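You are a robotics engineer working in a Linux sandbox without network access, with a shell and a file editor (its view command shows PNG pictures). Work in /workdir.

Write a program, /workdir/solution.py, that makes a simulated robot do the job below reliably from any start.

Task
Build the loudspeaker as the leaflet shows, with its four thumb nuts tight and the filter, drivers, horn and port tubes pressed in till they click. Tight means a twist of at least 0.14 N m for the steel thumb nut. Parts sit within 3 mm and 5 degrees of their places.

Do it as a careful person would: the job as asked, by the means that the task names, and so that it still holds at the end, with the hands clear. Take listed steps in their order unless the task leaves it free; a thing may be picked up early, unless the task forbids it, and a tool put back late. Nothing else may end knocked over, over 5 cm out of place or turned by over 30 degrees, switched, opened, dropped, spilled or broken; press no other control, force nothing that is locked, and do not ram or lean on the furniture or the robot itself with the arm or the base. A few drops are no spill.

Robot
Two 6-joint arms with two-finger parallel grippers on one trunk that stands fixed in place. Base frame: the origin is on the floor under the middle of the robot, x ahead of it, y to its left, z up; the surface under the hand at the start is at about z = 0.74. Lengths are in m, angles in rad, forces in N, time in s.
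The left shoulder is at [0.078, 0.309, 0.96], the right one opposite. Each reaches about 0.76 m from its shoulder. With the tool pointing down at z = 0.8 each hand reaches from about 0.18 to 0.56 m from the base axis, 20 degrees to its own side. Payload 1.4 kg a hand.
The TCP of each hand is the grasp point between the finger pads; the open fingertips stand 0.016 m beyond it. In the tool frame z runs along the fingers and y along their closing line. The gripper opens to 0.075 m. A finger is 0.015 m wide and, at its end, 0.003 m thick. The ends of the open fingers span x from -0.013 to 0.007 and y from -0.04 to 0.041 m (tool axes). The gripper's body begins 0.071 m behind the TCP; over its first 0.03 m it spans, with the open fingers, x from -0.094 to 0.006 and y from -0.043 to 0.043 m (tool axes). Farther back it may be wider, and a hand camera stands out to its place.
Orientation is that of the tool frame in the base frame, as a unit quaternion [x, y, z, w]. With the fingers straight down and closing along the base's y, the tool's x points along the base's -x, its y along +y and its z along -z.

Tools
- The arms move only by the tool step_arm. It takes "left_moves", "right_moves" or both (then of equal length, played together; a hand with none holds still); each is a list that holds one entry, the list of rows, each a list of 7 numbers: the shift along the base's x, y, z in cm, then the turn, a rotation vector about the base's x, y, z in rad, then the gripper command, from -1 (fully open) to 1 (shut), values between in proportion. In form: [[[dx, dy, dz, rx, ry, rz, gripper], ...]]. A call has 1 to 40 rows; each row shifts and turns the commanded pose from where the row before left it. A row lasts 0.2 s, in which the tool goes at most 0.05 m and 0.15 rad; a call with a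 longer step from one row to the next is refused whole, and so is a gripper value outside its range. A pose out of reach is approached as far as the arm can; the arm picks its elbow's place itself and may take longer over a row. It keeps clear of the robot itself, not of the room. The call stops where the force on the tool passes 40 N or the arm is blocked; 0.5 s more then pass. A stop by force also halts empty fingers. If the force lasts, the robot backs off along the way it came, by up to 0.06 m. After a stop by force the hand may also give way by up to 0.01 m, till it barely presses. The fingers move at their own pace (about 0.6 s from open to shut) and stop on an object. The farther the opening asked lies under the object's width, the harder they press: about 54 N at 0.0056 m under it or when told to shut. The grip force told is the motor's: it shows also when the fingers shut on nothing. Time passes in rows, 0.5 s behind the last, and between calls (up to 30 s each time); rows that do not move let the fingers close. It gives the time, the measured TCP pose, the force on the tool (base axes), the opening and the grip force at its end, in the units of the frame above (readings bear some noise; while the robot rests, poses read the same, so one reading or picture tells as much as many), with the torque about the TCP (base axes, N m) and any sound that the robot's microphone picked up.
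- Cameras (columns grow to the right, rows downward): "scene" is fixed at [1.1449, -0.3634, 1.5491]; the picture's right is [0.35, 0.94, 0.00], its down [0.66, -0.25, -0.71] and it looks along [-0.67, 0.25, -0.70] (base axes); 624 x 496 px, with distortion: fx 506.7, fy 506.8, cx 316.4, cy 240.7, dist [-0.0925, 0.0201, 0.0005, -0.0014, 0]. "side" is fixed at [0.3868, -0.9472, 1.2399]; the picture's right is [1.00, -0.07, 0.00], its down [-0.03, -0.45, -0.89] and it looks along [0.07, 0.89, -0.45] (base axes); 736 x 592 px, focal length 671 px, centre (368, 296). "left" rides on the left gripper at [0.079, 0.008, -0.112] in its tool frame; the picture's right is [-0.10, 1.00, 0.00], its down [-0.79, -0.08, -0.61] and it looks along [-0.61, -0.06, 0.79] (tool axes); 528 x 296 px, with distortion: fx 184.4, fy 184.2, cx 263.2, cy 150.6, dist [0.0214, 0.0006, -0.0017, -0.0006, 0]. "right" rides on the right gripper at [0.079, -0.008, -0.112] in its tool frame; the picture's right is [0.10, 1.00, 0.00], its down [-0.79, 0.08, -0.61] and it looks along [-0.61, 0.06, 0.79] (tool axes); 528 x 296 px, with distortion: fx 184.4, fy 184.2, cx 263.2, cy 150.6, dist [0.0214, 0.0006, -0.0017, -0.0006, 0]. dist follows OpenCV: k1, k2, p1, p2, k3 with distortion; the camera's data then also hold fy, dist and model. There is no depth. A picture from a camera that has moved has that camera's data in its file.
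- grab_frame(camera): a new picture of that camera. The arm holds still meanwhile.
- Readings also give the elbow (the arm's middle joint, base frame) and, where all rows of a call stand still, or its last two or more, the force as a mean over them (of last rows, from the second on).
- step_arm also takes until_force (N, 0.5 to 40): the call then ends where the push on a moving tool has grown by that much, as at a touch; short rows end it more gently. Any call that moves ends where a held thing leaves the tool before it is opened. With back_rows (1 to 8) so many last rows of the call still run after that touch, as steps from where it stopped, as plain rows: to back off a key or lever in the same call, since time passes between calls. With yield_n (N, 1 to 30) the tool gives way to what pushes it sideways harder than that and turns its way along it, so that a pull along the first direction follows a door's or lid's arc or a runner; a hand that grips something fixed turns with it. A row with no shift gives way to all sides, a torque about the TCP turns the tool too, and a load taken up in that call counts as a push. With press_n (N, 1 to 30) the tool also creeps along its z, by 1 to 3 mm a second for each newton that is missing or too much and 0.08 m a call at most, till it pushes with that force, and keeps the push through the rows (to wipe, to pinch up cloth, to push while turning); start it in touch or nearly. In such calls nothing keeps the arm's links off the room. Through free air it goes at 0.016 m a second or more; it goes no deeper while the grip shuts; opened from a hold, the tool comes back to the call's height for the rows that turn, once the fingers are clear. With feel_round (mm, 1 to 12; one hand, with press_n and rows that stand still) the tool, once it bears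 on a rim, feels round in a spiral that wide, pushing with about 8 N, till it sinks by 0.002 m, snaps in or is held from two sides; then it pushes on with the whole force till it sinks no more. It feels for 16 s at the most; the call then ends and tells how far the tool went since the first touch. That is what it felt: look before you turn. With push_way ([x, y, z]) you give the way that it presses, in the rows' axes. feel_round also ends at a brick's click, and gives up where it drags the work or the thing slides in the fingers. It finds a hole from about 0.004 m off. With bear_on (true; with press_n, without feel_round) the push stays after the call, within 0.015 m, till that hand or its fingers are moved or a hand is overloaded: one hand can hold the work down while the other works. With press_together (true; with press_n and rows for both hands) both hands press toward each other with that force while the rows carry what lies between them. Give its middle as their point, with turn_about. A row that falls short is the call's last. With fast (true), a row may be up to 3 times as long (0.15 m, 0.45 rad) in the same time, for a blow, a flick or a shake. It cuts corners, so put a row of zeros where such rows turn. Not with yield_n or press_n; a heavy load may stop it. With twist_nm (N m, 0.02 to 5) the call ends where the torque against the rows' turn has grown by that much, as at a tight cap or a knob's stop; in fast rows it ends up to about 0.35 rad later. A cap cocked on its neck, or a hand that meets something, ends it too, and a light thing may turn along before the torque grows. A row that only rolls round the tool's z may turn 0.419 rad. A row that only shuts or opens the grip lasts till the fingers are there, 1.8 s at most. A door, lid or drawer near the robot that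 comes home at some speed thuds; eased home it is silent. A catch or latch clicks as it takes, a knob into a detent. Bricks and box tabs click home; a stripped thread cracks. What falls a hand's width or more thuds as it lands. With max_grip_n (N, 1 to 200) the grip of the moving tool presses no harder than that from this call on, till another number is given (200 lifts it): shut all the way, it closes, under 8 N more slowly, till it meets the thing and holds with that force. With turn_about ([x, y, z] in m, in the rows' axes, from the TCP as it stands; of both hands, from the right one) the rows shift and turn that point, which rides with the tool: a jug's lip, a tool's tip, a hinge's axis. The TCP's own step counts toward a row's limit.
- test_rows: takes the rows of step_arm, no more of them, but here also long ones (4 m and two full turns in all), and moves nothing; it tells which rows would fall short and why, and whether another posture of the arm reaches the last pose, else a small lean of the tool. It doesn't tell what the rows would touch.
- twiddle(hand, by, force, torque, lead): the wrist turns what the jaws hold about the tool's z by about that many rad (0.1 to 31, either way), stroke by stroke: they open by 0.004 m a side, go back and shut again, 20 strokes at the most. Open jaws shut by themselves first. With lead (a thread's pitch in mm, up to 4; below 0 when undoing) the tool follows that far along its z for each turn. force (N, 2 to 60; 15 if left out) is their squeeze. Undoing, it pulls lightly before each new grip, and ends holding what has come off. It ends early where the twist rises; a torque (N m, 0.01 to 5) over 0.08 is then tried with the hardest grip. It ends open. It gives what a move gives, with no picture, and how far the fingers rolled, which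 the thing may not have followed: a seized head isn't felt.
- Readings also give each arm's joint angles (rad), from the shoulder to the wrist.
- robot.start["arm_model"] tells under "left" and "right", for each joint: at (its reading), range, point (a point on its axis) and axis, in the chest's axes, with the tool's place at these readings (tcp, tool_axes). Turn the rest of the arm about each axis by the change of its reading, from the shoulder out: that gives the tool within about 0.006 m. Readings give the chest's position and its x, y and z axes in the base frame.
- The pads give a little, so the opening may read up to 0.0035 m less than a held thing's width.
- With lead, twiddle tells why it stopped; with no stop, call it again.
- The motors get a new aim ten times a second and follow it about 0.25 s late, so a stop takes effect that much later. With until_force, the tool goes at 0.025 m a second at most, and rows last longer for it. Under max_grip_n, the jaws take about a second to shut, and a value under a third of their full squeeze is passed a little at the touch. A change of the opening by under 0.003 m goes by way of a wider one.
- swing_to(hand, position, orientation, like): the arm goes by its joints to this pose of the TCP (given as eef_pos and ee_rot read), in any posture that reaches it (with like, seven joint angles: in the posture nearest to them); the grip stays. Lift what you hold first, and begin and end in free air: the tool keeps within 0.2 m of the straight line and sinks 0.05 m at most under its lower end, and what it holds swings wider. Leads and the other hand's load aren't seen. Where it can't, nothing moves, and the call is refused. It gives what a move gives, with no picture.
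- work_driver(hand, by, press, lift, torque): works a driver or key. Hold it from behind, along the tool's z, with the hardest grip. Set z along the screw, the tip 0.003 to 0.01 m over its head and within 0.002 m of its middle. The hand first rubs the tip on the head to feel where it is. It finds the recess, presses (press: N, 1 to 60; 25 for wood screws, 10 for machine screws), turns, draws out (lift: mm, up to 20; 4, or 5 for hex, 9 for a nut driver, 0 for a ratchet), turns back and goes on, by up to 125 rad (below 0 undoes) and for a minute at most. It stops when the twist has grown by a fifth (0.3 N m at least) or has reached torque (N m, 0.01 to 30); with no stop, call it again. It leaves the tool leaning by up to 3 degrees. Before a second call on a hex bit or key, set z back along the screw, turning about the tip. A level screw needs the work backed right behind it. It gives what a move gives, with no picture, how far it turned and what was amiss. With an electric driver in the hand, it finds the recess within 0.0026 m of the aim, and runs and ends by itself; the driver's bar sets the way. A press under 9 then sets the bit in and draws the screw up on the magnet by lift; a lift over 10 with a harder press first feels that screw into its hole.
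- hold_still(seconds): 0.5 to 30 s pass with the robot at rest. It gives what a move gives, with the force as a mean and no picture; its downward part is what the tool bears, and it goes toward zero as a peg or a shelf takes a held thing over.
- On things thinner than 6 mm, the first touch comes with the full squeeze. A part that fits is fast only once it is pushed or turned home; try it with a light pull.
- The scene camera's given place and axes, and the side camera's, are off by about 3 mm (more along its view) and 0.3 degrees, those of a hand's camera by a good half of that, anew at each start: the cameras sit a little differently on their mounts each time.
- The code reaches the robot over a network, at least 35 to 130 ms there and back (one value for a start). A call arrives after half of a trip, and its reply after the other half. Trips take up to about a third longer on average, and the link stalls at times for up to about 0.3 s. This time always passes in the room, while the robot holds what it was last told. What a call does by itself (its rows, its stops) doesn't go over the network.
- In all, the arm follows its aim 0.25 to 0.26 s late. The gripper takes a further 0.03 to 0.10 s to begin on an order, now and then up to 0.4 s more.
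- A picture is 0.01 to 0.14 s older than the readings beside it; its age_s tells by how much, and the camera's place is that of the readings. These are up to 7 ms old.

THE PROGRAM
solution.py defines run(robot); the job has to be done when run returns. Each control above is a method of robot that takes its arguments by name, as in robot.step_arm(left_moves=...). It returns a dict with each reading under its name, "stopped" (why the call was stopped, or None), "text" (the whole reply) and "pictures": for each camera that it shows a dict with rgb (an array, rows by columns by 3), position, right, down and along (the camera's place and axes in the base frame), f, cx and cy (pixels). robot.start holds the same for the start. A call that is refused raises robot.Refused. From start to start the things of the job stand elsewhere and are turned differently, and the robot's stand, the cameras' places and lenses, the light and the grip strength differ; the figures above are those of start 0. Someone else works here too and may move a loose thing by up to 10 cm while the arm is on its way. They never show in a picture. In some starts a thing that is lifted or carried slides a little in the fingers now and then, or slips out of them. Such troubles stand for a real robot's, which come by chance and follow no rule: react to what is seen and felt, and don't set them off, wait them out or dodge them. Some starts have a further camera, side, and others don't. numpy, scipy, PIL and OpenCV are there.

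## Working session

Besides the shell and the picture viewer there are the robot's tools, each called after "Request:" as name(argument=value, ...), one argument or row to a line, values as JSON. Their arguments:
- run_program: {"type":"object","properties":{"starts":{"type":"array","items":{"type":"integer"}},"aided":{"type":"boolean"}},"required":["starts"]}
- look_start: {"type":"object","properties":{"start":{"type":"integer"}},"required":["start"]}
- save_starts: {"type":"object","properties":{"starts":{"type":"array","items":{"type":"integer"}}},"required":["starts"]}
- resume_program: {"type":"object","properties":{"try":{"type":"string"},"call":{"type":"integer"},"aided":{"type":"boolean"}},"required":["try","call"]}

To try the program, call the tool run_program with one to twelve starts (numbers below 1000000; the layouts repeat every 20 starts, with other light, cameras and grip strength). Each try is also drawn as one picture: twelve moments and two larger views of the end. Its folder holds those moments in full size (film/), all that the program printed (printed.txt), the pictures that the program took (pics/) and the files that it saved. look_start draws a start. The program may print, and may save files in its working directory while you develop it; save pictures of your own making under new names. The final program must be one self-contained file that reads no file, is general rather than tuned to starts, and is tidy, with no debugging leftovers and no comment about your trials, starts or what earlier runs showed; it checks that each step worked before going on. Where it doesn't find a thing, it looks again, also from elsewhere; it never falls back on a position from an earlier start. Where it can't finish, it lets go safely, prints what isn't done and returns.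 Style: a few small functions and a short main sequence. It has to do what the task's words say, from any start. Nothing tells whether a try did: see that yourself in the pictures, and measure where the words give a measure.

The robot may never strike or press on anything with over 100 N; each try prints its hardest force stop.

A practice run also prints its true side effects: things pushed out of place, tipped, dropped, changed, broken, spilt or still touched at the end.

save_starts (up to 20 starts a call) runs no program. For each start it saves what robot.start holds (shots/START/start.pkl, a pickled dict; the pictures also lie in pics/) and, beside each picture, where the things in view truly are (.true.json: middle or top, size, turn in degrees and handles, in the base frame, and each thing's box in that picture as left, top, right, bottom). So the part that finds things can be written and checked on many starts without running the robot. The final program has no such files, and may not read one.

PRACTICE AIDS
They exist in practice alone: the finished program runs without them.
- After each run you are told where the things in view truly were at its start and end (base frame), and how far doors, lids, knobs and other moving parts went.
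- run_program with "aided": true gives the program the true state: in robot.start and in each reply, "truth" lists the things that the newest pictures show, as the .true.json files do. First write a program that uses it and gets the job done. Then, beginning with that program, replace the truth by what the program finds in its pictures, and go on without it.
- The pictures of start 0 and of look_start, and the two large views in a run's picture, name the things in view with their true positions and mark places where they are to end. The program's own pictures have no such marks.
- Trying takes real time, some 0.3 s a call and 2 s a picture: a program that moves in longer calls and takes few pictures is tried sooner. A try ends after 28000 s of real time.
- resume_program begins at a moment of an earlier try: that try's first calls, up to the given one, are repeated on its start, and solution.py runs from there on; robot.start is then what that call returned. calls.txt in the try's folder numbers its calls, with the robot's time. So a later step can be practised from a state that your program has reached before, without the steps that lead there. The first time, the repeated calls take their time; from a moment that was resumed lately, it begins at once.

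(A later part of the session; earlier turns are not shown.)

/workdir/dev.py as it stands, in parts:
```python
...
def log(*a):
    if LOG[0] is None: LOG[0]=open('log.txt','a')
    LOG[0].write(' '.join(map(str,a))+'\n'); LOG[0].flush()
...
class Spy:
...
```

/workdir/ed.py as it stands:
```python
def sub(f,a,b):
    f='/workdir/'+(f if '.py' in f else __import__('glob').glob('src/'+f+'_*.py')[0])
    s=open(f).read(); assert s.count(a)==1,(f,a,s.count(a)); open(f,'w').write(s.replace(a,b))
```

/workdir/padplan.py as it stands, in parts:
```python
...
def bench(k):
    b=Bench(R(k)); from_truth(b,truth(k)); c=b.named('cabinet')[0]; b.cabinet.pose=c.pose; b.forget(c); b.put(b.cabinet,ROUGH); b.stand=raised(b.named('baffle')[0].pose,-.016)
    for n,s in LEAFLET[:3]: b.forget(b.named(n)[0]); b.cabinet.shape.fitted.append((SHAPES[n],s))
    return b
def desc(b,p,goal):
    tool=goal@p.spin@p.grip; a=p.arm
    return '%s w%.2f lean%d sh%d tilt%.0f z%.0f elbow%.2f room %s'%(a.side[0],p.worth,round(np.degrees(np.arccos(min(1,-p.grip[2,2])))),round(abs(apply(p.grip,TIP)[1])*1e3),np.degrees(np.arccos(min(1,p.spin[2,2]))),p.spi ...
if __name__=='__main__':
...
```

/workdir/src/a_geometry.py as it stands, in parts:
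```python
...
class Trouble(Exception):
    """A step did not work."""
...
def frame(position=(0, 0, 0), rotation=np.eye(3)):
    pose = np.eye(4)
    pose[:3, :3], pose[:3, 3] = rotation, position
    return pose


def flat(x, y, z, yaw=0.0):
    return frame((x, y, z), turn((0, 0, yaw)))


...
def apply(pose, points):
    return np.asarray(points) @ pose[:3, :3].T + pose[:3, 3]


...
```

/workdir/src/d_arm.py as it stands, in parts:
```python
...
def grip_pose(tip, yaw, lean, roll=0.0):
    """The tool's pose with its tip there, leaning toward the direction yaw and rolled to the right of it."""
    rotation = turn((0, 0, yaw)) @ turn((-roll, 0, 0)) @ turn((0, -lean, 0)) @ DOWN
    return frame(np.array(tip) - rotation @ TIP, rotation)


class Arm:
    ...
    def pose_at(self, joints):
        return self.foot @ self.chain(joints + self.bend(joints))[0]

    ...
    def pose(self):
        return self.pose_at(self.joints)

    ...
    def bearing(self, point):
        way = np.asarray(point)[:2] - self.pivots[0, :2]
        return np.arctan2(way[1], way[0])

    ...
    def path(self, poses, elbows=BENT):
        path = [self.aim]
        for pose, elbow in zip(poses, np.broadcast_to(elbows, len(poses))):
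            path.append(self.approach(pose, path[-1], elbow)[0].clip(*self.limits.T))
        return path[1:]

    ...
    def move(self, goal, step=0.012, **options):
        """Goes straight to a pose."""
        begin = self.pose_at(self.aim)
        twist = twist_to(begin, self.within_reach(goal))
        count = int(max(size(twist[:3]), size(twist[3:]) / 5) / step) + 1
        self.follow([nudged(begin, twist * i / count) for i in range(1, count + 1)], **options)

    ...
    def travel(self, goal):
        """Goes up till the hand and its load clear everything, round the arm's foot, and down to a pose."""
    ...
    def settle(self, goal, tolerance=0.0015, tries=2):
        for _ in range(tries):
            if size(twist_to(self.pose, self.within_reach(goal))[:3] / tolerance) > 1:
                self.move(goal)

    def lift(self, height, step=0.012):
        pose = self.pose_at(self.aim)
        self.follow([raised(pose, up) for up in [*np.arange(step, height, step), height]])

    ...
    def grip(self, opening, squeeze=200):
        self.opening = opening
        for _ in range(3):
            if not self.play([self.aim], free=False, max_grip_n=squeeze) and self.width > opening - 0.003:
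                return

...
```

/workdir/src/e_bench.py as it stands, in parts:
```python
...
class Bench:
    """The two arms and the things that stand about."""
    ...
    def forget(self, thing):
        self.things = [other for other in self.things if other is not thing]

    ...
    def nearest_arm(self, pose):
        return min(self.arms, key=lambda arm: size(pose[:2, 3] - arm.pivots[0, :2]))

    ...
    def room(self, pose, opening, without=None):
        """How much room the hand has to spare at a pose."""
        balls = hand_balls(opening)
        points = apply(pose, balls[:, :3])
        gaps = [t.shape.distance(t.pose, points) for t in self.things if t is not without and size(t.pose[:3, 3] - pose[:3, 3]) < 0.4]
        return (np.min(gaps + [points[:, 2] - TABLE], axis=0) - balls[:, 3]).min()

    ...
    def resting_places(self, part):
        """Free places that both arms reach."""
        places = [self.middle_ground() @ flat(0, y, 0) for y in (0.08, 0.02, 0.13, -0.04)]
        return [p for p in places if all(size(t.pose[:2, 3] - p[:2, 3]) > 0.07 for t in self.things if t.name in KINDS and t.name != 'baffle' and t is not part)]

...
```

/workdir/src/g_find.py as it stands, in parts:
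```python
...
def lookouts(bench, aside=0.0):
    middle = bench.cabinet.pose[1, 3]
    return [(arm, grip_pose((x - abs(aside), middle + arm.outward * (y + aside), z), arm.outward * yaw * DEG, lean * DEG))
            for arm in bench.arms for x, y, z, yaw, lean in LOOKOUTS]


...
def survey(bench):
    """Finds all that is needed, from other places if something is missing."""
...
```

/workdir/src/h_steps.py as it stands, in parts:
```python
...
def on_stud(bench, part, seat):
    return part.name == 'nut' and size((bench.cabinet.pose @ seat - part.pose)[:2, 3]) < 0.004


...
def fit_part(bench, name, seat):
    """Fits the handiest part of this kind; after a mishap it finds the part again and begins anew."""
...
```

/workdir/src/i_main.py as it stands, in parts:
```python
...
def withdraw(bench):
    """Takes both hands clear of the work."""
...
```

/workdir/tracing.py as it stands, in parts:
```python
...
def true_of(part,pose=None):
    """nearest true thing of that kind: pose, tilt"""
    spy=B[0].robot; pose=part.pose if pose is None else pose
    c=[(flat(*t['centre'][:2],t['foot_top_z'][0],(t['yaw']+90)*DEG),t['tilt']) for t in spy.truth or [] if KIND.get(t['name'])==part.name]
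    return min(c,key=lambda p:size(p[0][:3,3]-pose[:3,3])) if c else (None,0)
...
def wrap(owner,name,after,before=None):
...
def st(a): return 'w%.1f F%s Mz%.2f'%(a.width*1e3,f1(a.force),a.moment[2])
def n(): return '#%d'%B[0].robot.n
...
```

```bash
cd /workdir
python3 padplan.py 0 1 2 3 4 5 6 7 8 9 > v/pp_old_a.txt & python3 padplan.py 10 11 12 13 14 15 16 17 18 19 > v/pp_old_b.txt; wait; cat v/pp_old_a.txt v/pp_old_b.txt
python3 - <<'E'
from ed import sub
sub('f',"shifts=(3, 12, 20, 27), play=1.75,\n                     landings=((0, 0), (2, 0), (4, 0), (0, 3), (2, 3), (2, 6), (4, 9), (6, 12), (8, 15))),",
 "shifts=(3, 12, 20, 27, -10, -20), play=1.75,\n                     landings=((0, 0), (0, 3), (0, 6), (2, 0), (2, 3), (2, 6), (4, 0), (4, 9), (6, 12))),")
sub('f',"grips = [(1 - 0.015 * i - 0.004 * shift - 0.02 * tilt - 0.03 * drop, (yaw, lean, shift), tilt, drop, arm)",
 "grips = [((1 - 0.015 * i - 0.004 * abs(shift) - 0.03 * drop) * 0.75 ** tilt, (yaw, lean, shift), tilt, drop, arm)")
E
sed -i 's/round(abs(apply(p.grip,TIP)\[1\])\*1e3)/round(-apply(p.grip,TIP)[1]*1e3)/' padplan.py
time (python3 padplan.py 0 1 2 3 4 5 6 7 8 9 > v/pp_a.txt & python3 padplan.py 10 11 12 13 14 15 16 17 18 19 > v/pp_b.txt; wait); cat v/pp_a.txt v/pp_b.txt
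```

```text
0 [557. -80.] -4 r w0.26 lean40 sh20 tilt0 z3 elbow0.73 room [(1.8), (0.5), (-1.5)] | r w0.84 lean12 sh3 tilt0 z0 elbow0.95 room [(5.9), (4.9), (3.5)]
1 [545. -83.] 0 r w0.55 lean40 sh20 tilt0 z3 elbow0.86 room [(1.8), (0.5), (-1.5)] | r w0.83 lean12 sh3 tilt0 z0 elbow1.00 room [(5.9), (4.9), (3.5)]
2 [543. -75.] -4 r w0.58 lean40 sh20 tilt0 z3 elbow0.89 room [(1.8), (0.5), (-1.5)] | r w0.84 lean12 sh3 tilt0 z0 elbow1.08 room [(5.9), (4.9), (3.5)]
3 [544. -78.] -3 l w0.62 lean40 sh3 tilt0 z3 elbow0.84 room [(1.8), (0.5), (-1.5)] | r w0.84 lean12 sh3 tilt0 z0 elbow1.06 room [(5.9), (4.9), (3.5)]
4 [559. -70.] 5 l w0.80 lean31 sh12 tilt0 z0 elbow0.91 room [(2.0), (0.9), (-0.5)] | r w0.71 lean23 sh3 tilt2 z1 elbow0.87 room [(2.4), (1.1), (-0.9)]
5 [543. -70.] -3 l w0.66 lean37 sh3 tilt0 z0 elbow0.84 room [(1.7), (0.5), (-1.5)] | r w0.84 lean12 sh3 tilt0 z0 elbow1.05 room [(5.9), (4.9), (3.5)]
6 [553. -68.] -1 l w0.63 lean37 sh12 tilt0 z0 elbow0.85 room [(1.7), (0.5), (-1.4)] | r w0.84 lean12 sh3 tilt0 z0 elbow0.90 room [(5.9), (4.9), (3.5)]
7 [541. -73.] 0 r w0.55 lean40 sh20 tilt0 z3 elbow0.87 room [(1.8), (0.5), (-1.5)] | r w0.84 lean12 sh3 tilt0 z0 elbow1.02 room [(5.9), (4.9), (3.5)]
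8 [542. -73.] 0 l w0.79 lean31 sh12 tilt0 z0 elbow0.89 room [(2.0), (0.9), (-0.5)] | r w0.84 lean12 sh3 tilt0 z0 elbow1.01 room [(5.9), (4.9), (3.5)]
9 [550. -80.] 0 l w0.66 lean37 sh3 tilt0 z0 elbow0.86 room [(1.7), (0.5), (-1.5)] | r w0.83 lean12 sh3 tilt0 z0 elbow0.94 room [(5.9), (4.9), (3.5)]
10 [562. -83.] 8 l w0.84 lean31 sh3 tilt0 z0 elbow0.89 room [(2.0), (0.9), (-0.5)] | r w0.57 lean6 sh12 tilt4 z2 elbow0.84 room [(2.2), (1.8), (-0.2)]
11 [554. -75.] -5 r w0.33 lean40 sh20 tilt0 z3 elbow0.76 room [(1.8), (0.5), (-1.5)] | r w0.84 lean12 sh3 tilt0 z0 elbow0.99 room [(5.9), (4.9), (3.5)]
12 [547. -82.] 3 l w0.83 lean31 sh3 tilt0 z0 elbow0.88 room [(2.0), (0.9), (-0.5)] | r w0.83 lean12 sh3 tilt0 z0 elbow0.91 room [(5.9), (4.9), (3.5)]
13 [536. -74.] -2 l w0.76 lean31 sh20 tilt0 z0 elbow0.90 room [(2.0), (0.9), (-0.5)] | r w0.84 lean12 sh3 tilt0 z0 elbow1.10 room [(5.9), (4.9), (3.5)]
14 [546. -76.] -5 r w0.58 lean40 sh20 tilt0 z3 elbow0.86 room [(1.8), (0.5), (-1.5)] | r w0.84 lean12 sh3 tilt0 z0 elbow1.07 room [(5.9), (4.9), (3.5)]
15 [556. -77.] 7 l w0.83 lean31 sh3 tilt0 z0 elbow0.95 room [(2.0), (0.9), (-0.5)] | r w0.72 lean6 sh3 tilt4 z2 elbow0.88 room [(2.2), (1.8), (-0.2)]
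16 [550. -82.] 1 l w0.70 lean34 sh12 tilt0 z0 elbow0.87 room [(1.8), (0.5), (-1.5)] | r w0.83 lean12 sh3 tilt0 z0 elbow0.92 room [(5.9), (4.9), (3.5)]
17 [553. -76.] -2 l w0.51 lean40 sh12 tilt0 z3 elbow0.81 room [(1.8), (0.5), (-1.5)] | r w0.84 lean12 sh3 tilt0 z0 elbow0.94 room [(5.9), (4.9), (3.5)]
18 [559. -83.] -7 r w0.30 lean40 sh20 tilt0 z3 elbow0.75 room [(1.8), (0.5), (-1.5)] | r w0.85 lean12 sh3 tilt0 z0 elbow1.00 room [(5.9), (4.9), (3.5)]
19 [563. -69.] -5 l w0.24 lean34 sh20 tilt6 z14 elbow0.80 room [(1.7), (0.8), (-1.2)] | r w0.83 lean18 sh3 tilt0 z0 elbow0.97 room [(5.1), (3.9), (2.2)]
0 [557. -80.] -4 r w0.37 lean43 sh20 tilt0 z6 elbow0.82 room [(1.5), (0.5), (-1.5)] | r w0.84 lean12 sh3 tilt0 z0 elbow0.95 room [(5.9), (4.9), (3.5)]
1 [545. -83.] 0 r w0.55 lean40 sh20 tilt0 z3 elbow0.86 room [(1.8), (0.5), (-1.5)] | r w0.83 lean12 sh3 tilt0 z0 elbow1.00 room [(5.9), (4.9), (3.5)]
2 [543. -75.] -4 r w0.58 lean40 sh20 tilt0 z3 elbow0.89 room [(1.8), (0.5), (-1.5)] | r w0.84 lean12 sh3 tilt0 z0 elbow1.08 room [(5.9), (4.9), (3.5)]
3 [544. -78.] -3 l w0.62 lean40 sh3 tilt0 z3 elbow0.84 room [(1.8), (0.5), (-1.5)] | r w0.84 lean12 sh3 tilt0 z0 elbow1.06 room [(5.9), (4.9), (3.5)]
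4 [559. -70.] 5 l w0.80 lean31 sh12 tilt0 z0 elbow0.91 room [(2.0), (0.9), (-0.5)] | r w0.42 lean23 sh3 tilt2 z1 elbow0.87 room [(2.4), (1.1), (-0.9)]
5 [543. -70.] -3 l w0.66 lean37 sh3 tilt0 z0 elbow0.84 room [(1.7), (0.5), (-1.5)] | r w0.84 lean12 sh3 tilt0 z0 elbow1.05 room [(5.9), (4.9), (3.5)]
6 [553. -68.] -1 l w0.63 lean37 sh12 tilt0 z0 elbow0.85 room [(1.7), (0.5), (-1.4)] | r w0.84 lean12 sh3 tilt0 z0 elbow0.90 room [(5.9), (4.9), (3.5)]
7 [541. -73.] 0 r w0.55 lean40 sh20 tilt0 z3 elbow0.87 room [(1.8), (0.5), (-1.5)] | r w0.84 lean12 sh3 tilt0 z0 elbow1.02 room [(5.9), (4.9), (3.5)]
8 [542. -73.] 0 l w0.79 lean31 sh12 tilt0 z0 elbow0.89 room [(2.0), (0.9), (-0.5)] | r w0.84 lean12 sh3 tilt0 z0 elbow1.01 room [(5.9), (4.9), (3.5)]
9 [550. -80.] 0 l w0.66 lean37 sh3 tilt0 z0 elbow0.86 room [(1.7), (0.5), (-1.5)] | r w0.83 lean12 sh3 tilt0 z0 elbow0.94 room [(5.9), (4.9), (3.5)]
10 [562. -83.] 8 l w0.84 lean31 sh3 tilt0 z0 elbow0.89 room [(2.0), (0.9), (-0.5)] | r w0.20 lean6 sh12 tilt4 z2 elbow0.84 room [(2.2), (1.8), (-0.2)]
11 [554. -75.] -5 r w0.41 lean43 sh12 tilt0 z6 elbow0.81 room [(1.8), (0.5), (-1.5)] | r w0.84 lean12 sh3 tilt0 z0 elbow0.99 room [(5.9), (4.9), (3.5)]
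12 [547. -82.] 3 l w0.83 lean31 sh3 tilt0 z0 elbow0.88 room [(2.0), (0.9), (-0.5)] | r w0.83 lean12 sh3 tilt0 z0 elbow0.91 room [(5.9), (4.9), (3.5)]
13 [536. -74.] -2 l w0.76 lean31 sh20 tilt0 z0 elbow0.90 room [(2.0), (0.9), (-0.5)] | r w0.84 lean12 sh3 tilt0 z0 elbow1.10 room [(5.9), (4.9), (3.5)]
14 [546. -76.] -5 r w0.58 lean40 sh20 tilt0 z3 elbow0.86 room [(1.8), (0.5), (-1.5)] | r w0.84 lean12 sh3 tilt0 z0 elbow1.07 room [(5.9), (4.9), (3.5)]
15 [556. -77.] 7 l w0.83 lean31 sh3 tilt0 z0 elbow0.95 room [(2.0), (0.9), (-0.5)] | r w0.36 lean23 sh3 tilt2 z1 elbow0.84 room [(2.4), (1.1), (-0.9)]
16 [550. -82.] 1 l w0.70 lean34 sh12 tilt0 z0 elbow0.87 room [(1.8), (0.5), (-1.5)] | r w0.83 lean12 sh3 tilt0 z0 elbow0.92 room [(5.9), (4.9), (3.5)]
17 [553. -76.] -2 l w0.51 lean40 sh12 tilt0 z3 elbow0.81 room [(1.8), (0.5), (-1.5)] | r w0.84 lean12 sh3 tilt0 z0 elbow0.94 room [(5.9), (4.9), (3.5)]
18 [559. -83.] -7 r w0.39 lean43 sh12 tilt0 z6 elbow0.79 room [(1.8), (0.5), (-1.4)] | r w0.85 lean12 sh3 tilt0 z0 elbow1.00 room [(5.9), (4.9), (3.5)]
19 [563. -69.] -5 r w0.15 lean43 sh20 tilt0 z6 elbow0.69 room [(1.5), (0.5), (-1.5)] | r w0.83 lean18 sh3 tilt0 z0 elbow0.97 room [(5.1), (3.9), (2.2)]
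real	1m31.696s
user	2m46.319s
sys	0m0.156s
```

```bash
cd /workdir; python3 - <<'E'
from ed import sub
sub('f',"shifts=(3, 12, 20, 27, -10, -20), play=1.75,\n                     landings=((0, 0), (0, 3), (0, 6), (2, 0), (2, 3), (2, 6), (4, 0), (4, 9), (6, 12))),",
 "shifts=(3, 12, 20, 27), play=1.75,\n                     landings=((0, 0), (0, 3), (0, 6), (2, 3), (2, 6), (4, 3), (4, 9), (6, 12))),")
sub('f',"0.004 * abs(shift) - 0.03 * drop) * 0.75 ** tilt","0.004 * shift - 0.03 * drop) * 0.8 ** tilt")
sub('f',"""    spin: np.ndarray = None     # that frame in the frame of the goal
    spare: float = 0            # between each pad and the part when the hand comes down, in mm
""","""    spin: np.ndarray = None     # that frame in the frame of the goal
""")
sub('f',"landing @ spin, spare)","landing @ spin)")
sub('f','''def best_stance(''','''def opening_at(bench, pose, part):
    """The opening at which the fingers best keep clear of both the part and what stands around it."""
    kind = KINDS[part.name]
    return max((kind.width + 2 * np.linspace(kind.spare, kind.play, 12)) * MM,
               key=lambda opening: min((opening - kind.width * MM) / 4, round(bench.room(pose, opening, part), 4)))


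def best_stance(''')
sub('g','''def find_again(bench, thing, seat):
    """Looks for a lost thing, first around the place where it was last, then from all the lookouts."""
    last, arm = thing.pose, bench.nearest_arm(thing.pose)
    bench.forget(thing)
    around = [(arm, flat(*last[:2, 3], 0, arm.bearing(last[:3, 3]) + yaw) @ grip_pose((-0.04, 0, 0.91), 0, 0.4)) for yaw in (0.5, -0.5)]
    views, guesses = [], []
    for spot in around + sorted(''','''def vantages(bench, place, height):
    """Two poses from which the nearer arm looks down on a place."""
    arm = bench.nearest_arm(place)
    yaws = arm.bearing(place[:3, 3]) + arm.outward * np.array([-0.5, 0.5])
    return [(arm, flat(*place[:2, 3], 0, yaw) @ grip_pose((-0.04, 0, height), 0, 0.4)) for yaw in yaws]


def find_again(bench, thing, seat):
    """Looks for a lost thing, first around the place where it was last, then from all the lookouts."""
    last, views, guesses = thing.pose, [], []
    bench.forget(thing)
    for spot in vantages(bench, last, 0.91) + sorted(''')
sub('h',"    arm.opening = (kind.width + 2 * plan.spare) * MM\n","    arm.opening = opening_at(bench, part.pose @ plan.take, part)\n")
sub('h',"    arm, kind = plan.arm, KINDS[part.name]\n    bench.use(arm)\n","    arm = plan.arm\n    bench.use(arm)\n")
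sub('h',"""    arm.settle(part.pose @ plan.take, tries=5)
""","""    arm.settle(part.pose @ plan.take, tries=5)
    if (arm.pose - part.pose @ plan.take)[2, 3] > 0.005:
        raise Trouble(f'the fingers do not get down beside the {part.name}')
""")
sub('h',"""    arm.grip(max(arm.width + 0.004, (KINDS[part.name].width + 2 * KINDS[part.name].play) * MM))
    bench.put(part, LOOSE)
    arm.lift(max(0.84 - apply(arm.pose, TIP)[2], 0.035))
""","""    if part.name == 'pad':   # a finger that brushed it would shift it
        arm.grip(opening_at(bench, arm.pose, part))
        arm.lift(0.004, 0.001)
        arm.lift(0.01, 0.002)
    else:
        arm.grip(max(arm.width + 0.004, (KINDS[part.name].width + 2 * KINDS[part.name].play) * MM))
    bench.put(part, LOOSE)
    arm.lift(max(0.84 - apply(arm.pose, TIP)[2], 0.035))
""")
sub('h','''def square_up(bench, arm):
    """Stands the held brace on a flat place, so that it sits square and deep in the fingers."""
    brace = arm.held
    brace.pose = bench.resting_places(brace)[-1] @ flat(0, 0, 0, -np.pi / 2)
    arm.grip(0)
''','''def draw_out(arm):
    """Draws the held brace from its rails: first inward, so that it takes the hand's slant with its foot in place."""
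    tool = arm.pose_at(arm.aim)
    arm.move(frame((*(arm.held.pose - tool @ arm.hold)[:2, 3], 0.01)) @ tool, 0.006, free=False)
    arm.grip(0)
    arm.lift(0.035, 0.005)


def square_up(bench, arm):
    """Stands the held brace on a flat place, so that it sits square and deep in the fingers."""
    brace = arm.held
    brace.pose = bench.resting_places(brace)[-1] @ flat(0, 0, 0, -np.pi / 2)
''')
sub('h',"""    if not on_stud(bench, part, seat):
        part.turns = 0
        plan.arm.lift(0.045 if part.name == 'brace' else 0.025, 0.005)
    if part.name == 'brace':
        square_up(bench, plan.arm)
""","""    if part.name == 'brace':
        draw_out(plan.arm)
        square_up(bench, plan.arm)
    elif not on_stud(bench, part, seat):
        part.turns = 0
        plan.arm.lift(0.025, 0.005)
""")
sub('h',"""        arm.move(frame((0, 0.06 * arm.outward, 0.02)) @ arm.pose)
""","""        arm.move(frame((0, 0.06 * arm.outward, 0.02)) @ arm.pose)
    if part.name == 'pad':     # both its ends show only from above
        arm, above = vantages(bench, part.pose, 0.875)[0]
        bench.use(arm)
        arm.travel(above)
""")
E
cat >> tracing.py <<'E'
wrap(dev,'draw_out',lambda r,s,a:log(' ',n(),'drawn',st(a),true_of(a.held,a.pose@a.hold)[1]))
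wrap(dev,'opening_at',lambda r,s,b,p,part:log('  opening',part.name,'%.1f'%((r*1e3-KINDS[part.name].width)/2)))
def five(robot,last=5):
    try:
        b=Bench(Spy(robot)); dev.survey(b)
        for step in LEAFLET[:last]: dev.fit_part(b,*step)
        dev.withdraw(b)
    except Exception: log('CRASH',traceback.format_exc()); print('CRASH',traceback.format_exc()[-300:])
E
(python3 padplan.py 4 10 > v/pp_a.txt & python3 padplan.py 15 19 > v/pp_b.txt; wait); cat v/pp_a.txt v/pp_b.txt; cat mock.py | head -60
```

```text
4 [559. -70.] 5 l w0.80 lean31 sh12 tilt0 z0 elbow0.91 room [(2.0), (0.9), (-0.5)] | r w0.44 lean27 sh3 tilt2 z4 elbow0.87 room [(2.5), (1.2), (-0.7)]
10 [562. -83.] 8 l w0.84 lean31 sh3 tilt0 z0 elbow0.89 room [(2.0), (0.9), (-0.5)] | r w0.27 lean18 sh3 tilt4 z5 elbow0.85 room [(2.2), (1.7), (0.0)]
15 [556. -77.] 7 l w0.83 lean31 sh3 tilt0 z0 elbow0.95 room [(2.0), (0.9), (-0.5)] | r w0.38 lean23 sh3 tilt2 z4 elbow0.83 room [(3.0), (2.0), (0.7)]
19 [563. -69.] -5 r w0.15 lean43 sh20 tilt0 z6 elbow0.69 room [(1.5), (0.5), (-1.5)] | r w0.83 lean18 sh3 tilt0 z0 elbow0.97 room [(5.1), (3.9), (2.2)]
"""kinematic stand-in: follows rows exactly, blank pictures; reports least clearance along paths"""
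import sys,os
from tracing import *
from lib_dev import load,truth
class Mock:
    Refused=ValueError
    def __init__(s,k):
        s.start=load(k); s.start['truth']=truth(k); s.state={a:b for a,b in s.start.items() if a not in('pictures','truth','arm_model')}; s.state['text']=''
        s.arms={h:Arm(s,h,Belief()) for h in('left','right')}; s.worst={}; s.strokes=0
        for a in s.arms.values(): a.errors[:]=0; a.cmd=a.chain(a.joints)[0]
    def grab_frame(s,camera):
        p=dict(s.start['pictures'][camera]); p['rgb']=p['rgb']*0+100; return {'pictures':{camera:p},'text':''}
    def step_arm(s,left_moves=None,right_moves=None,**k):
        heard=None
        for h,m in(('left',left_moves),('right',right_moves)):
            if not m: continue
            a=s.arms[h]; me=getattr(B[0],h); assert len(m[0])<=40
            s.state[h+'_moment']=[0,0,.4 if me.held and me.held.turns>5.8 else 0]
            for r in m[0]:
                a.cmd=nudged(a.cmd,np.r_[np.array(r[:3])/100,r[3:6]]); a.joints,ok=a.approach(a.cmd,a.joints,.3); s.low=min(getattr(s,'low',9),a.joints[2]); s.state['clock']+=.2
                w=(1-r[6])/2*OPEN; w=max(w,KINDS[B[0].focus.name].width*MM) if w==0 else w
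                if size(r[:3])>.4 or size(r[3:6])>.06:
                    g=B[0].room(me.pose_at(a.joints),w,getattr(B[0],'focus',None))
                    if g<-.001: s.worst[B[0].robot.n+1]=min(g,s.worst.get(B[0].robot.n+1,0))
            q=a.joints-me.slack-me.strain; P=a.chain(q)[0]; s.state['clock']+=.6
            s.state.update({h+'_joint angles':np.insert(q,2,0),h+'_eef_pos':P[:3,3],h+'_ee_rot':Rotation.from_matrix(P[:3,:3]).as_quat(),h+'_gripper_width':w})
            if me.held and me.held.name not in('nut','pad') and size((inverse(B[0].cabinet.pose@SEAT[0])@me.pose_at(q)@me.hold)[:3,3])<.002: heard='snap' if me.held.name not in('brace','baffle') else None
        return dict(s.state,stopped=None,heard=heard)
os.makedirs('/tmp/mock',exist_ok=True); os.chdir('/tmp/mock')
if os.path.exists('log.txt'): os.remove('log.txt')
Bench.look=lambda b,a,v=None,focus=None:None; Bench.sight=lambda *a:None; Bench.look_at_held=lambda *a:0; Arm.find_fingers=lambda *a:0; _o=dev.onto_stud; dev.onto_stud=lambda a,s,g:_o(a,s,g) or True
for k in map(int,sys.argv[1:]):
    m=Mock(k); spy=Spy(m); b=Bench(spy); from_truth(b,truth(k)); c=b.named('cabinet')[0]; b.cabinet.pose=c.pose; b.forget(c); b.put(b.cabinet,ROUGH); b.stand=raised(b.named('baffle')[0].pose,-.016)
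    for arm in b.arms[::-1]:
        b.use(arm); arm.travel(flat(*arm.pivots[0, :2], 0, -arm.outward * np.pi / 3) @ grip_pose((0.24, 0, 0.98), 0, 0))
    for arm,pose in lookouts(b): b.use(arm); arm.travel(pose)
    if m.worst: print(k,'survey',m.worst)
    for name,seat in LEAFLET:
        m.worst={}
        try: dev.fit_part(b,name,seat)
        except Trouble as e: print(k,name,e); traceback.print_exc(limit=-4); break
        if m.worst: print(k,name,{a:round(v*1e3) for a,v in m.worst.items()})
    dev.withdraw(b)
    print(k,'calls',spy.n,'clock %.0f'%m.state['clock'],'least elbow %.2f'%m.low)
```

```bash
cd /workdir; sed -i "s|os.makedirs('/tmp/mock',exist_ok=True); os.chdir('/tmp/mock')|D='/tmp/mock'+sys.argv[1]; os.makedirs(D,exist_ok=True); os.chdir(D)|" mock.py; time (python3 mock.py 0 10 > v/m_a.txt 2>&1 & python3 mock.py 19 15 > v/m_b.txt 2>&1; wait); cat v/m_a.txt v/m_b.txt; cat /tmp/mock0/log.txt /tmp/mock19/log.txt | grep opening | sort | uniq -c; grep -h "TRACE\|PRINT" /tmp/mock0/log.txt /tmp/mock19/log.txt | sort | uniq -c | head
```

```text
0 filter {24: -5}
0 nut {182: -2}
0 nut {252: -3, 256: -3, 260: -3, 264: -3, 268: -3, 272: -3, 278: -1, 282: -3, 286: -4, 290: -4, 294: -4, 298: -4, 302: -4, 358: -1, 362: -1}
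0 nut {448: -2, 452: -3}
0 nut {555: -2, 559: -4, 563: -4}
0 driver {641: -4, 642: -4}
0 driver {667: -4, 668: -1}
0 driver {684: -4, 685: -3}
0 driver {699: -4, 700: -4}
0 horn {724: -4, 725: -3}
0 port {751: -4}
0 port {767: -4, 768: -4}
0 calls 771 clock 1761 least elbow 0.63
10 filter {24: -5}
10 nut {176: -1, 180: -2}
10 nut {250: -2, 254: -2, 258: -2, 262: -2, 266: -2, 270: -2, 280: -2, 284: -3, 288: -4, 292: -4, 296: -4}
10 nut {421: -3}
10 nut {482: -2, 486: -2, 490: -2, 494: -2, 498: -2, 502: -2, 512: -3, 516: -4, 520: -4, 524: -4, 528: -4}
10 driver {613: -4, 614: -3}
10 driver {639: -4, 640: -2}
10 driver {656: -4, 657: -3}
10 driver {671: -4, 672: -4}
10 horn {696: -5, 697: -4}
10 port {721: -4, 722: -1}
10 port {737: -5, 738: -4}
10 calls 741 clock 1754 least elbow 0.61
19 filter {24: -6}
19 nut {182: -2}
19 nut {252: -3, 256: -3, 260: -3, 264: -4, 268: -3, 272: -4, 278: -2, 282: -3, 286: -3, 290: -4, 294: -4, 298: -4, 302: -3, 306: -4, 310: -4}
19 nut {478: -2, 482: -3}
19 nut {579: -1, 583: -3, 587: -4, 591: -4}
19 driver {669: -5, 670: -3}
19 driver {695: -4, 696: -1}
19 driver {711: -5, 712: -4}
19 driver {727: -4, 728: -4}
19 horn {752: -5, 753: -4}
19 port {778: -4}
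19 port {794: -4, 795: -4}
19 calls 798 clock 1766 least elbow 0.61
15 filter {24: -5}
15 nut {181: -3}
15 nut {251: -1, 255: -1, 259: -1, 263: -1, 267: -1, 271: -1, 281: -2, 285: -4, 289: -4, 293: -4}
15 nut {411: -3}
15 nut {472: -1, 476: -1, 480: -1, 484: -1, 488: -1, 492: -1, 502: -2, 506: -3, 510: -4, 514: -4, 518: -4}
15 driver {603: -5, 604: -3}
15 driver {629: -5, 630: -3}
15 driver {645: -4, 646: -3}
15 driver {661: -4, 662: -2}
15 horn {686: -4, 687: -4}
15 port {712: -4}
15 port {728: -4, 729: -4}
15 calls 732 clock 1781 least elbow 0.61
      4   opening baffle 6.5
      8   opening brace 11.0
     20   opening driver 7.0
      4   opening filter 8.0
      8   opening horn 7.0
     24   opening nut 7.0
      5   opening pad 2.2
      1   opening pad 2.7
      1   opening pad 4.6
      1   opening pad 5.1
     16   opening pad 7.0
      4   opening port 6.6
      8   opening port 7.0
real	2m6.271s
user	4m3.597s
sys	0m0.274s
```

```bash
cd /workdir; cat > solution.py <<'E'
import sys; sys.path.insert(0,'/workdir')
from tracing import five as run
E
df -h /workdir | tail -1
```

```text
/dev/vda        252G  5.0G   77G   7% /
```

Request:
run_program(
  starts=[90,95,99,84,100,98,91,97],
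  aided=true,
)

```text
start 90: the program ran to its end; ended at 340 s after 197 calls; force stops 0; side effects: none; picture: runs/028_start90/film.png
truly, at the start (base frame, m): plywood speaker cabinet middle [0.562, -0.083, 0.787], turned -82.0 degrees; plywood brace middle [0.618, -0.405, 0.78], turned -91.0 degrees; felt pad middle [0.559, -0.367, 0.758], turned -91.0 degrees; plywood brace middle [0.665, -0.405, 0.78], turned -91.0 degrees; felt pad middle [0.483, -0.366, 0.758], turned -91.0 degrees; speaker baffle middle [0.383, -0.08, 0.768], turned -90.0 degrees; filter module middle [0.52, -0.468, 0.761], turned -91.0 degrees; steel thumb nut middle [0.415, -0.33, 0.754], turned -91.0 degrees; steel thumb nut middle [0.415, -0.378, 0.754], turned -91.0 degrees; steel thumb nut middle [0.414, -0.426, 0.754], turned -91.0 degrees; steel thumb nut middle [0.414, -0.474, 0.754], turned -91.0 degrees; cone driver middle [0.467, 0.191, 0.77], turned -87.0 degrees; cone driver middle [0.463, 0.281, 0.77], turned -87.0 degrees; cone driver middle [0.562, 0.196, 0.77], turned -87.0 degrees; cone driver middle [0.558, 0.286, 0.77], turned -87.0 degrees; treble horn middle [0.66, 0.245, 0.77], turned -87.0 degrees
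truly, at the end (base frame, m): plywood speaker cabinet middle [0.562, -0.084, 0.787], turned -82.0 degrees; plywood brace middle [0.557, -0.052, 0.784], turned 8.0 degrees; felt pad middle [0.579, -0.187, 0.762], turned 98.0 degrees; plywood brace middle [0.568, -0.115, 0.784], turned 8.0 degrees; felt pad middle [0.548, 0.019, 0.762], turned 98.0 degrees; speaker baffle middle [0.383, -0.08, 0.768], turned -90.0 degrees; filter module middle [0.562, -0.084, 0.765], turned -82.0 degrees; steel thumb nut middle [0.408, -0.329, 0.754], turned -90.0 degrees; steel thumb nut middle [0.408, -0.377, 0.754], turned -90.0 degrees; steel thumb nut middle [0.408, -0.425, 0.754], turned -90.0 degrees; steel thumb nut middle [0.409, -0.473, 0.754], turned -90.0 degrees; cone driver middle [0.467, 0.191, 0.77], turned -87.0 degrees; cone driver middle [0.463, 0.281, 0.77], turned -87.0 degrees; cone driver middle [0.562, 0.196, 0.77], turned -87.0 degrees; cone driver middle [0.558, 0.286, 0.77], turned -87.0 degrees; treble horn middle [0.66, 0.245, 0.77], turned -87.0 degrees

start 95: the program ran to its end; ended at 377 s after 217 calls; force stops 0; side effects: none; picture: runs/028_start95/film.png
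truly, at the start (base frame, m): plywood speaker cabinet middle [0.556, -0.077, 0.787], turned -83.0 degrees; plywood brace middle [0.623, -0.405, 0.78], turned -90.0 degrees; felt pad middle [0.563, -0.368, 0.758], turned -90.0 degrees; plywood brace middle [0.67, -0.405, 0.78], turned -90.0 degrees; felt pad middle [0.487, -0.368, 0.758], turned -90.0 degrees; speaker baffle middle [0.383, -0.08, 0.768], turned -90.0 degrees; filter module middle [0.525, -0.469, 0.761], turned -90.0 degrees; steel thumb nut middle [0.419, -0.333, 0.754], turned -90.0 degrees; steel thumb nut middle [0.419, -0.381, 0.754], turned -90.0 degrees; steel thumb nut middle [0.419, -0.429, 0.754], turned -90.0 degrees; steel thumb nut middle [0.419, -0.477, 0.754], turned -90.0 degrees; cone driver middle [0.45, 0.205, 0.77], turned -90.0 degrees; cone driver middle [0.45, 0.295, 0.77], turned -90.0 degrees; cone driver middle [0.545, 0.205, 0.77], turned -90.0 degrees; cone driver middle [0.545, 0.295, 0.77], turned -90.0 degrees; treble horn middle [0.645, 0.25, 0.77], turned -90.0 degrees
truly, at the end (base frame, m): plywood speaker cabinet middle [0.556, -0.077, 0.787], turned -83.0 degrees; plywood brace middle [0.553, -0.045, 0.784], turned 7.0 degrees; felt pad middle [0.567, -0.184, 0.762], turned 96.0 degrees; plywood brace middle [0.559, -0.109, 0.784], turned 7.0 degrees; felt pad middle [0.544, 0.03, 0.762], turned 96.0 degrees; speaker baffle middle [0.383, -0.08, 0.768], turned -90.0 degrees; filter module middle [0.556, -0.077, 0.765], turned -84.0 degrees; steel thumb nut middle [0.408, -0.332, 0.754], turned -88.0 degrees; steel thumb nut middle [0.41, -0.38, 0.754], turned -88.0 degrees; steel thumb nut middle [0.412, -0.428, 0.754], turned -87.0 degrees; steel thumb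 nut middle [0.414, -0.476, 0.754], turned -88.0 degrees; cone driver middle [0.45, 0.205, 0.77], turned -90.0 degrees; cone driver middle [0.45, 0.295, 0.77], turned -90.0 degrees; cone driver middle [0.545, 0.205, 0.77], turned -90.0 degrees; cone driver middle [0.545, 0.295, 0.77], turned -90.0 degrees; treble horn middle [0.645, 0.25, 0.77], turned -90.0 degrees
Trying again: the brace is not in the fingers.

start 99: the program ran to its end; ended at 546 s after 309 calls; force stops 0; side effects: none; picture: runs/028_start99/film.png
truly, at the start (base frame, m): plywood speaker cabinet middle [0.563, -0.069, 0.787], turned -95.0 degrees; plywood brace middle [0.623, -0.405, 0.78], turned -90.0 degrees; felt pad middle [0.563, -0.368, 0.758], turned -90.0 degrees; plywood brace middle [0.67, -0.405, 0.78], turned -90.0 degrees; felt pad middle [0.487, -0.368, 0.758], turned -90.0 degrees; speaker baffle middle [0.383, -0.08, 0.768], turned -90.0 degrees; filter module middle [0.525, -0.469, 0.761], turned -90.0 degrees; steel thumb nut middle [0.419, -0.333, 0.754], turned -90.0 degrees; steel thumb nut middle [0.419, -0.381, 0.754], turned -90.0 degrees; steel thumb nut middle [0.419, -0.429, 0.754], turned -90.0 degrees; steel thumb nut middle [0.419, -0.477, 0.754], turned -90.0 degrees; cone driver middle [0.45, 0.205, 0.77], turned -90.0 degrees; cone driver middle [0.45, 0.295, 0.77], turned -90.0 degrees; cone driver middle [0.545, 0.205, 0.77], turned -90.0 degrees; cone driver middle [0.545, 0.295, 0.77], turned -90.0 degrees; treble horn middle [0.645, 0.25, 0.77], turned -90.0 degrees
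truly, at the end (base frame, m): plywood speaker cabinet middle [0.546, -0.056, 0.787], turned -92.0 degrees; plywood brace middle [0.547, -0.024, 0.784], turned -2.0 degrees; felt pad middle [0.541, -0.163, 0.762], turned 88.0 degrees; plywood brace middle [0.544, -0.088, 0.784], turned -2.0 degrees; felt pad middle [0.551, 0.05, 0.762], turned 87.0 degrees; speaker baffle middle [0.383, -0.08, 0.768], turned -90.0 degrees; filter module middle [0.546, -0.056, 0.765], turned -92.0 degrees; steel thumb nut middle [0.412, -0.331, 0.754], turned -89.0 degrees; steel thumb nut middle [0.412, -0.38, 0.754], turned -89.0 degrees; steel thumb nut middle [0.413, -0.428, 0.754], turned -89.0 degrees; steel thumb nut middle [0.414, -0.476, 0.754], turned -89.0 degrees; cone driver middle [0.45, 0.205, 0.77], turned -90.0 degrees; cone driver middle [0.45, 0.295, 0.77], turned -90.0 degrees; cone driver middle [0.545, 0.205, 0.77], turned -90.0 degrees; cone driver middle [0.545, 0.295, 0.77], turned -90.0 degrees; treble horn middle [0.645, 0.25, 0.77], turned -90.0 degrees
Trying again: the brace does not go in.
Trying again: the cabinet is not where it was.

start 84: the program ran to its end; ended at 401 s after 243 calls; force stops 0; side effects: none; picture: runs/028_start84/film.png
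truly, at the start (base frame, m): plywood speaker cabinet middle [0.559, -0.07, 0.787], turned -85.0 degrees; plywood brace middle [0.623, -0.405, 0.78], turned -90.0 degrees; felt pad middle [0.563, -0.368, 0.758], turned -90.0 degrees; plywood brace middle [0.67, -0.405, 0.78], turned -90.0 degrees; felt pad middle [0.487, -0.368, 0.758], turned -90.0 degrees; speaker baffle middle [0.384, -0.089, 0.768], turned -89.0 degrees; filter module middle [0.525, -0.469, 0.761], turned -90.0 degrees; steel thumb nut middle [0.419, -0.333, 0.754], turned -90.0 degrees; steel thumb nut middle [0.419, -0.381, 0.754], turned -90.0 degrees; steel thumb nut middle [0.419, -0.429, 0.754], turned -90.0 degrees; steel thumb nut middle [0.419, -0.477, 0.754], turned -90.0 degrees; cone driver middle [0.45, 0.205, 0.77], turned -90.0 degrees; cone driver middle [0.45, 0.295, 0.77], turned -90.0 degrees; cone driver middle [0.545, 0.205, 0.77], turned -90.0 degrees; cone driver middle [0.545, 0.295, 0.77], turned -90.0 degrees; treble horn middle [0.645, 0.25, 0.77], turned -90.0 degrees
truly, at the end (base frame, m): plywood speaker cabinet middle [0.559, -0.07, 0.787], turned -85.0 degrees; plywood brace middle [0.556, -0.038, 0.784], turned 5.0 degrees; felt pad middle [0.569, -0.176, 0.762], turned 95.0 degrees; plywood brace middle [0.562, -0.102, 0.784], turned 5.0 degrees; felt pad middle [0.55, 0.036, 0.762], turned 95.0 degrees; speaker baffle middle [0.384, -0.089, 0.768], turned -89.0 degrees; filter module middle [0.559, -0.07, 0.765], turned -86.0 degrees; steel thumb nut middle [0.41, -0.333, 0.754], turned -89.0 degrees; steel thumb nut middle [0.411, -0.381, 0.754], turned -89.0 degrees; steel thumb nut middle [0.412, -0.429, 0.754], turned -88.0 degrees; steel thumb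 nut middle [0.415, -0.478, 0.754], turned -88.0 degrees; cone driver middle [0.45, 0.205, 0.77], turned -90.0 degrees; cone driver middle [0.45, 0.295, 0.77], turned -90.0 degrees; cone driver middle [0.545, 0.205, 0.77], turned -90.0 degrees; cone driver middle [0.545, 0.295, 0.77], turned -90.0 degrees; treble horn middle [0.645, 0.25, 0.77], turned -90.0 degrees

start 100: the program ran to its end; ended at 315 s after 193 calls; force stops 0; side effects: none; picture: runs/028_start100/film.png
truly, at the start (base frame, m): plywood speaker cabinet middle [0.557, -0.08, 0.787], turned -94.0 degrees; plywood brace middle [0.623, -0.405, 0.78], turned -90.0 degrees; felt pad middle [0.563, -0.368, 0.758], turned -90.0 degrees; plywood brace middle [0.67, -0.405, 0.78], turned -90.0 degrees; felt pad middle [0.487, -0.368, 0.758], turned -90.0 degrees; speaker baffle middle [0.396, -0.081, 0.768], turned -91.0 degrees; filter module middle [0.525, -0.469, 0.761], turned -90.0 degrees; steel thumb nut middle [0.419, -0.333, 0.754], turned -90.0 degrees; steel thumb nut middle [0.419, -0.381, 0.754], turned -90.0 degrees; steel thumb nut middle [0.419, -0.429, 0.754], turned -90.0 degrees; steel thumb nut middle [0.419, -0.477, 0.754], turned -90.0 degrees; cone driver middle [0.45, 0.205, 0.77], turned -90.0 degrees; cone driver middle [0.45, 0.295, 0.77], turned -90.0 degrees; cone driver middle [0.545, 0.205, 0.77], turned -90.0 degrees; cone driver middle [0.545, 0.295, 0.77], turned -90.0 degrees; treble horn middle [0.645, 0.25, 0.77], turned -90.0 degrees
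truly, at the end (base frame, m): plywood speaker cabinet middle [0.557, -0.08, 0.787], turned -94.0 degrees; plywood brace middle [0.559, -0.048, 0.784], turned -4.0 degrees; felt pad middle [0.549, -0.185, 0.762], turned 86.0 degrees; plywood brace middle [0.555, -0.112, 0.784], turned -4.0 degrees; felt pad middle [0.563, 0.027, 0.762], turned 87.0 degrees; speaker baffle middle [0.396, -0.081, 0.768], turned -91.0 degrees; filter module middle [0.557, -0.08, 0.765], turned -94.0 degrees; steel thumb nut middle [0.413, -0.331, 0.754], turned -89.0 degrees; steel thumb nut middle [0.414, -0.38, 0.754], turned -89.0 degrees; steel thumb nut middle [0.415, -0.428, 0.754], turned -88.0 degrees; steel thumb nut middle [0.416, -0.476, 0.754], turned -89.0 degrees; cone driver middle [0.45, 0.205, 0.77], turned -90.0 degrees; cone driver middle [0.45, 0.295, 0.77], turned -90.0 degrees; cone driver middle [0.545, 0.205, 0.77], turned -90.0 degrees; cone driver middle [0.545, 0.295, 0.77], turned -90.0 degrees; treble horn middle [0.645, 0.25, 0.77], turned -90.0 degrees

start 98: the program ran to its end; ended at 319 s after 197 calls; force stops 0; side effects: none; picture: runs/028_start98/film.png
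truly, at the start (base frame, m): plywood speaker cabinet middle [0.559, -0.083, 0.787], turned -97.0 degrees; plywood brace middle [0.623, -0.405, 0.78], turned -90.0 degrees; felt pad middle [0.563, -0.368, 0.758], turned -90.0 degrees; plywood brace middle [0.67, -0.405, 0.78], turned -90.0 degrees; felt pad middle [0.487, -0.368, 0.758], turned -90.0 degrees; speaker baffle middle [0.383, -0.08, 0.768], turned -90.0 degrees; filter module middle [0.525, -0.469, 0.761], turned -90.0 degrees; steel thumb nut middle [0.419, -0.333, 0.754], turned -90.0 degrees; steel thumb nut middle [0.419, -0.381, 0.754], turned -90.0 degrees; steel thumb nut middle [0.419, -0.429, 0.754], turned -90.0 degrees; steel thumb nut middle [0.419, -0.477, 0.754], turned -90.0 degrees; cone driver middle [0.45, 0.205, 0.77], turned -90.0 degrees; cone driver middle [0.45, 0.295, 0.77], turned -90.0 degrees; cone driver middle [0.545, 0.205, 0.77], turned -90.0 degrees; cone driver middle [0.545, 0.295, 0.77], turned -90.0 degrees; treble horn middle [0.645, 0.25, 0.77], turned -90.0 degrees
truly, at the end (base frame, m): plywood speaker cabinet middle [0.559, -0.083, 0.787], turned -97.0 degrees; plywood brace middle [0.563, -0.051, 0.784], turned -7.0 degrees; felt pad middle [0.547, -0.19, 0.762], turned 83.0 degrees; plywood brace middle [0.555, -0.115, 0.784], turned -7.0 degrees; felt pad middle [0.572, 0.021, 0.762], turned 83.0 degrees; speaker baffle middle [0.383, -0.08, 0.768], turned -90.0 degrees; filter module middle [0.559, -0.083, 0.765], turned -97.0 degrees; steel thumb nut middle [0.413, -0.331, 0.754], turned -89.0 degrees; steel thumb nut middle [0.413, -0.38, 0.754], turned -89.0 degrees; steel thumb nut middle [0.414, -0.428, 0.754], turned -89.0 degrees; steel thumb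 nut middle [0.414, -0.476, 0.754], turned -89.0 degrees; cone driver middle [0.45, 0.205, 0.77], turned -90.0 degrees; cone driver middle [0.45, 0.295, 0.77], turned -90.0 degrees; cone driver middle [0.545, 0.205, 0.77], turned -90.0 degrees; cone driver middle [0.545, 0.295, 0.77], turned -90.0 degrees; treble horn middle [0.645, 0.25, 0.77], turned -90.0 degrees
Trying again: the pad is not where it was.

start 91: the program ran to its end; ended at 351 s after 211 calls; force stops 0; side effects: none; picture: runs/028_start91/film.png
truly, at the start (base frame, m): plywood speaker cabinet middle [0.554, -0.075, 0.787], turned -95.0 degrees; plywood brace middle [0.623, -0.405, 0.78], turned -90.0 degrees; felt pad middle [0.563, -0.368, 0.758], turned -90.0 degrees; plywood brace middle [0.67, -0.405, 0.78], turned -90.0 degrees; felt pad middle [0.487, -0.368, 0.758], turned -90.0 degrees; speaker baffle middle [0.38, -0.078, 0.768], turned -89.0 degrees; filter module middle [0.525, -0.469, 0.761], turned -90.0 degrees; steel thumb nut middle [0.419, -0.333, 0.754], turned -90.0 degrees; steel thumb nut middle [0.419, -0.381, 0.754], turned -90.0 degrees; steel thumb nut middle [0.419, -0.429, 0.754], turned -90.0 degrees; steel thumb nut middle [0.419, -0.477, 0.754], turned -90.0 degrees; cone driver middle [0.45, 0.205, 0.77], turned -90.0 degrees; cone driver middle [0.45, 0.295, 0.77], turned -90.0 degrees; cone driver middle [0.545, 0.205, 0.77], turned -90.0 degrees; cone driver middle [0.545, 0.295, 0.77], turned -90.0 degrees; treble horn middle [0.645, 0.25, 0.77], turned -90.0 degrees
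truly, at the end (base frame, m): plywood speaker cabinet middle [0.554, -0.075, 0.787], turned -95.0 degrees; plywood brace middle [0.557, -0.043, 0.784], turned -5.0 degrees; felt pad middle [0.546, -0.181, 0.762], turned 85.0 degrees; plywood brace middle [0.551, -0.107, 0.784], turned -5.0 degrees; felt pad middle [0.564, 0.031, 0.762], turned 85.0 degrees; speaker baffle middle [0.38, -0.077, 0.768], turned -89.0 degrees; filter module middle [0.554, -0.075, 0.765], turned -96.0 degrees; steel thumb nut middle [0.414, -0.332, 0.754], turned -89.0 degrees; steel thumb nut middle [0.415, -0.38, 0.754], turned -89.0 degrees; steel thumb nut middle [0.416, -0.429, 0.754], turned -89.0 degrees; steel thumb nut middle [0.417, -0.477, 0.754], turned -89.0 degrees; cone driver middle [0.45, 0.205, 0.77], turned -90.0 degrees; cone driver middle [0.45, 0.295, 0.77], turned -90.0 degrees; cone driver middle [0.545, 0.205, 0.77], turned -90.0 degrees; cone driver middle [0.545, 0.295, 0.77], turned -90.0 degrees; treble horn middle [0.645, 0.25, 0.77], turned -90.0 degrees

start 97: the program ran to its end; ended at 313 s after 182 calls; force stops 0; side effects: none; picture: runs/028_start97/film.png
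truly, at the start (base frame, m): plywood speaker cabinet middle [0.553, -0.077, 0.787], turned -92.0 degrees; plywood brace middle [0.623, -0.405, 0.78], turned -90.0 degrees; felt pad middle [0.563, -0.368, 0.758], turned -90.0 degrees; plywood brace middle [0.67, -0.405, 0.78], turned -90.0 degrees; felt pad middle [0.487, -0.368, 0.758], turned -90.0 degrees; speaker baffle middle [0.381, -0.076, 0.768], turned -90.0 degrees; filter module middle [0.525, -0.469, 0.761], turned -90.0 degrees; steel thumb nut middle [0.419, -0.333, 0.754], turned -90.0 degrees; steel thumb nut middle [0.419, -0.381, 0.754], turned -90.0 degrees; steel thumb nut middle [0.419, -0.429, 0.754], turned -90.0 degrees; steel thumb nut middle [0.419, -0.477, 0.754], turned -90.0 degrees; cone driver middle [0.45, 0.205, 0.77], turned -90.0 degrees; cone driver middle [0.45, 0.295, 0.77], turned -90.0 degrees; cone driver middle [0.545, 0.205, 0.77], turned -90.0 degrees; cone driver middle [0.545, 0.295, 0.77], turned -90.0 degrees; treble horn middle [0.645, 0.25, 0.77], turned -90.0 degrees
truly, at the end (base frame, m): plywood speaker cabinet middle [0.553, -0.077, 0.787], turned -92.0 degrees; plywood brace middle [0.554, -0.045, 0.784], turned -2.0 degrees; felt pad middle [0.549, -0.182, 0.762], turned 88.0 degrees; plywood brace middle [0.552, -0.109, 0.784], turned -2.0 degrees; felt pad middle [0.558, 0.029, 0.762], turned 88.0 degrees; speaker baffle middle [0.381, -0.076, 0.768], turned -90.0 degrees; filter module middle [0.553, -0.077, 0.765], turned -93.0 degrees; steel thumb nut middle [0.409, -0.332, 0.754], turned -89.0 degrees; steel thumb nut middle [0.41, -0.38, 0.754], turned -89.0 degrees; steel thumb nut middle [0.411, -0.428, 0.754], turned -89.0 degrees; steel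 thumb nut middle [0.412, -0.476, 0.754], turned -89.0 degrees; cone driver middle [0.45, 0.205, 0.77], turned -90.0 degrees; cone driver middle [0.45, 0.295, 0.77], turned -90.0 degrees; cone driver middle [0.545, 0.205, 0.77], turned -90.0 degrees; cone driver middle [0.545, 0.295, 0.77], turned -90.0 degrees; treble horn middle [0.645, 0.25, 0.77], turned -90.0 degrees
```

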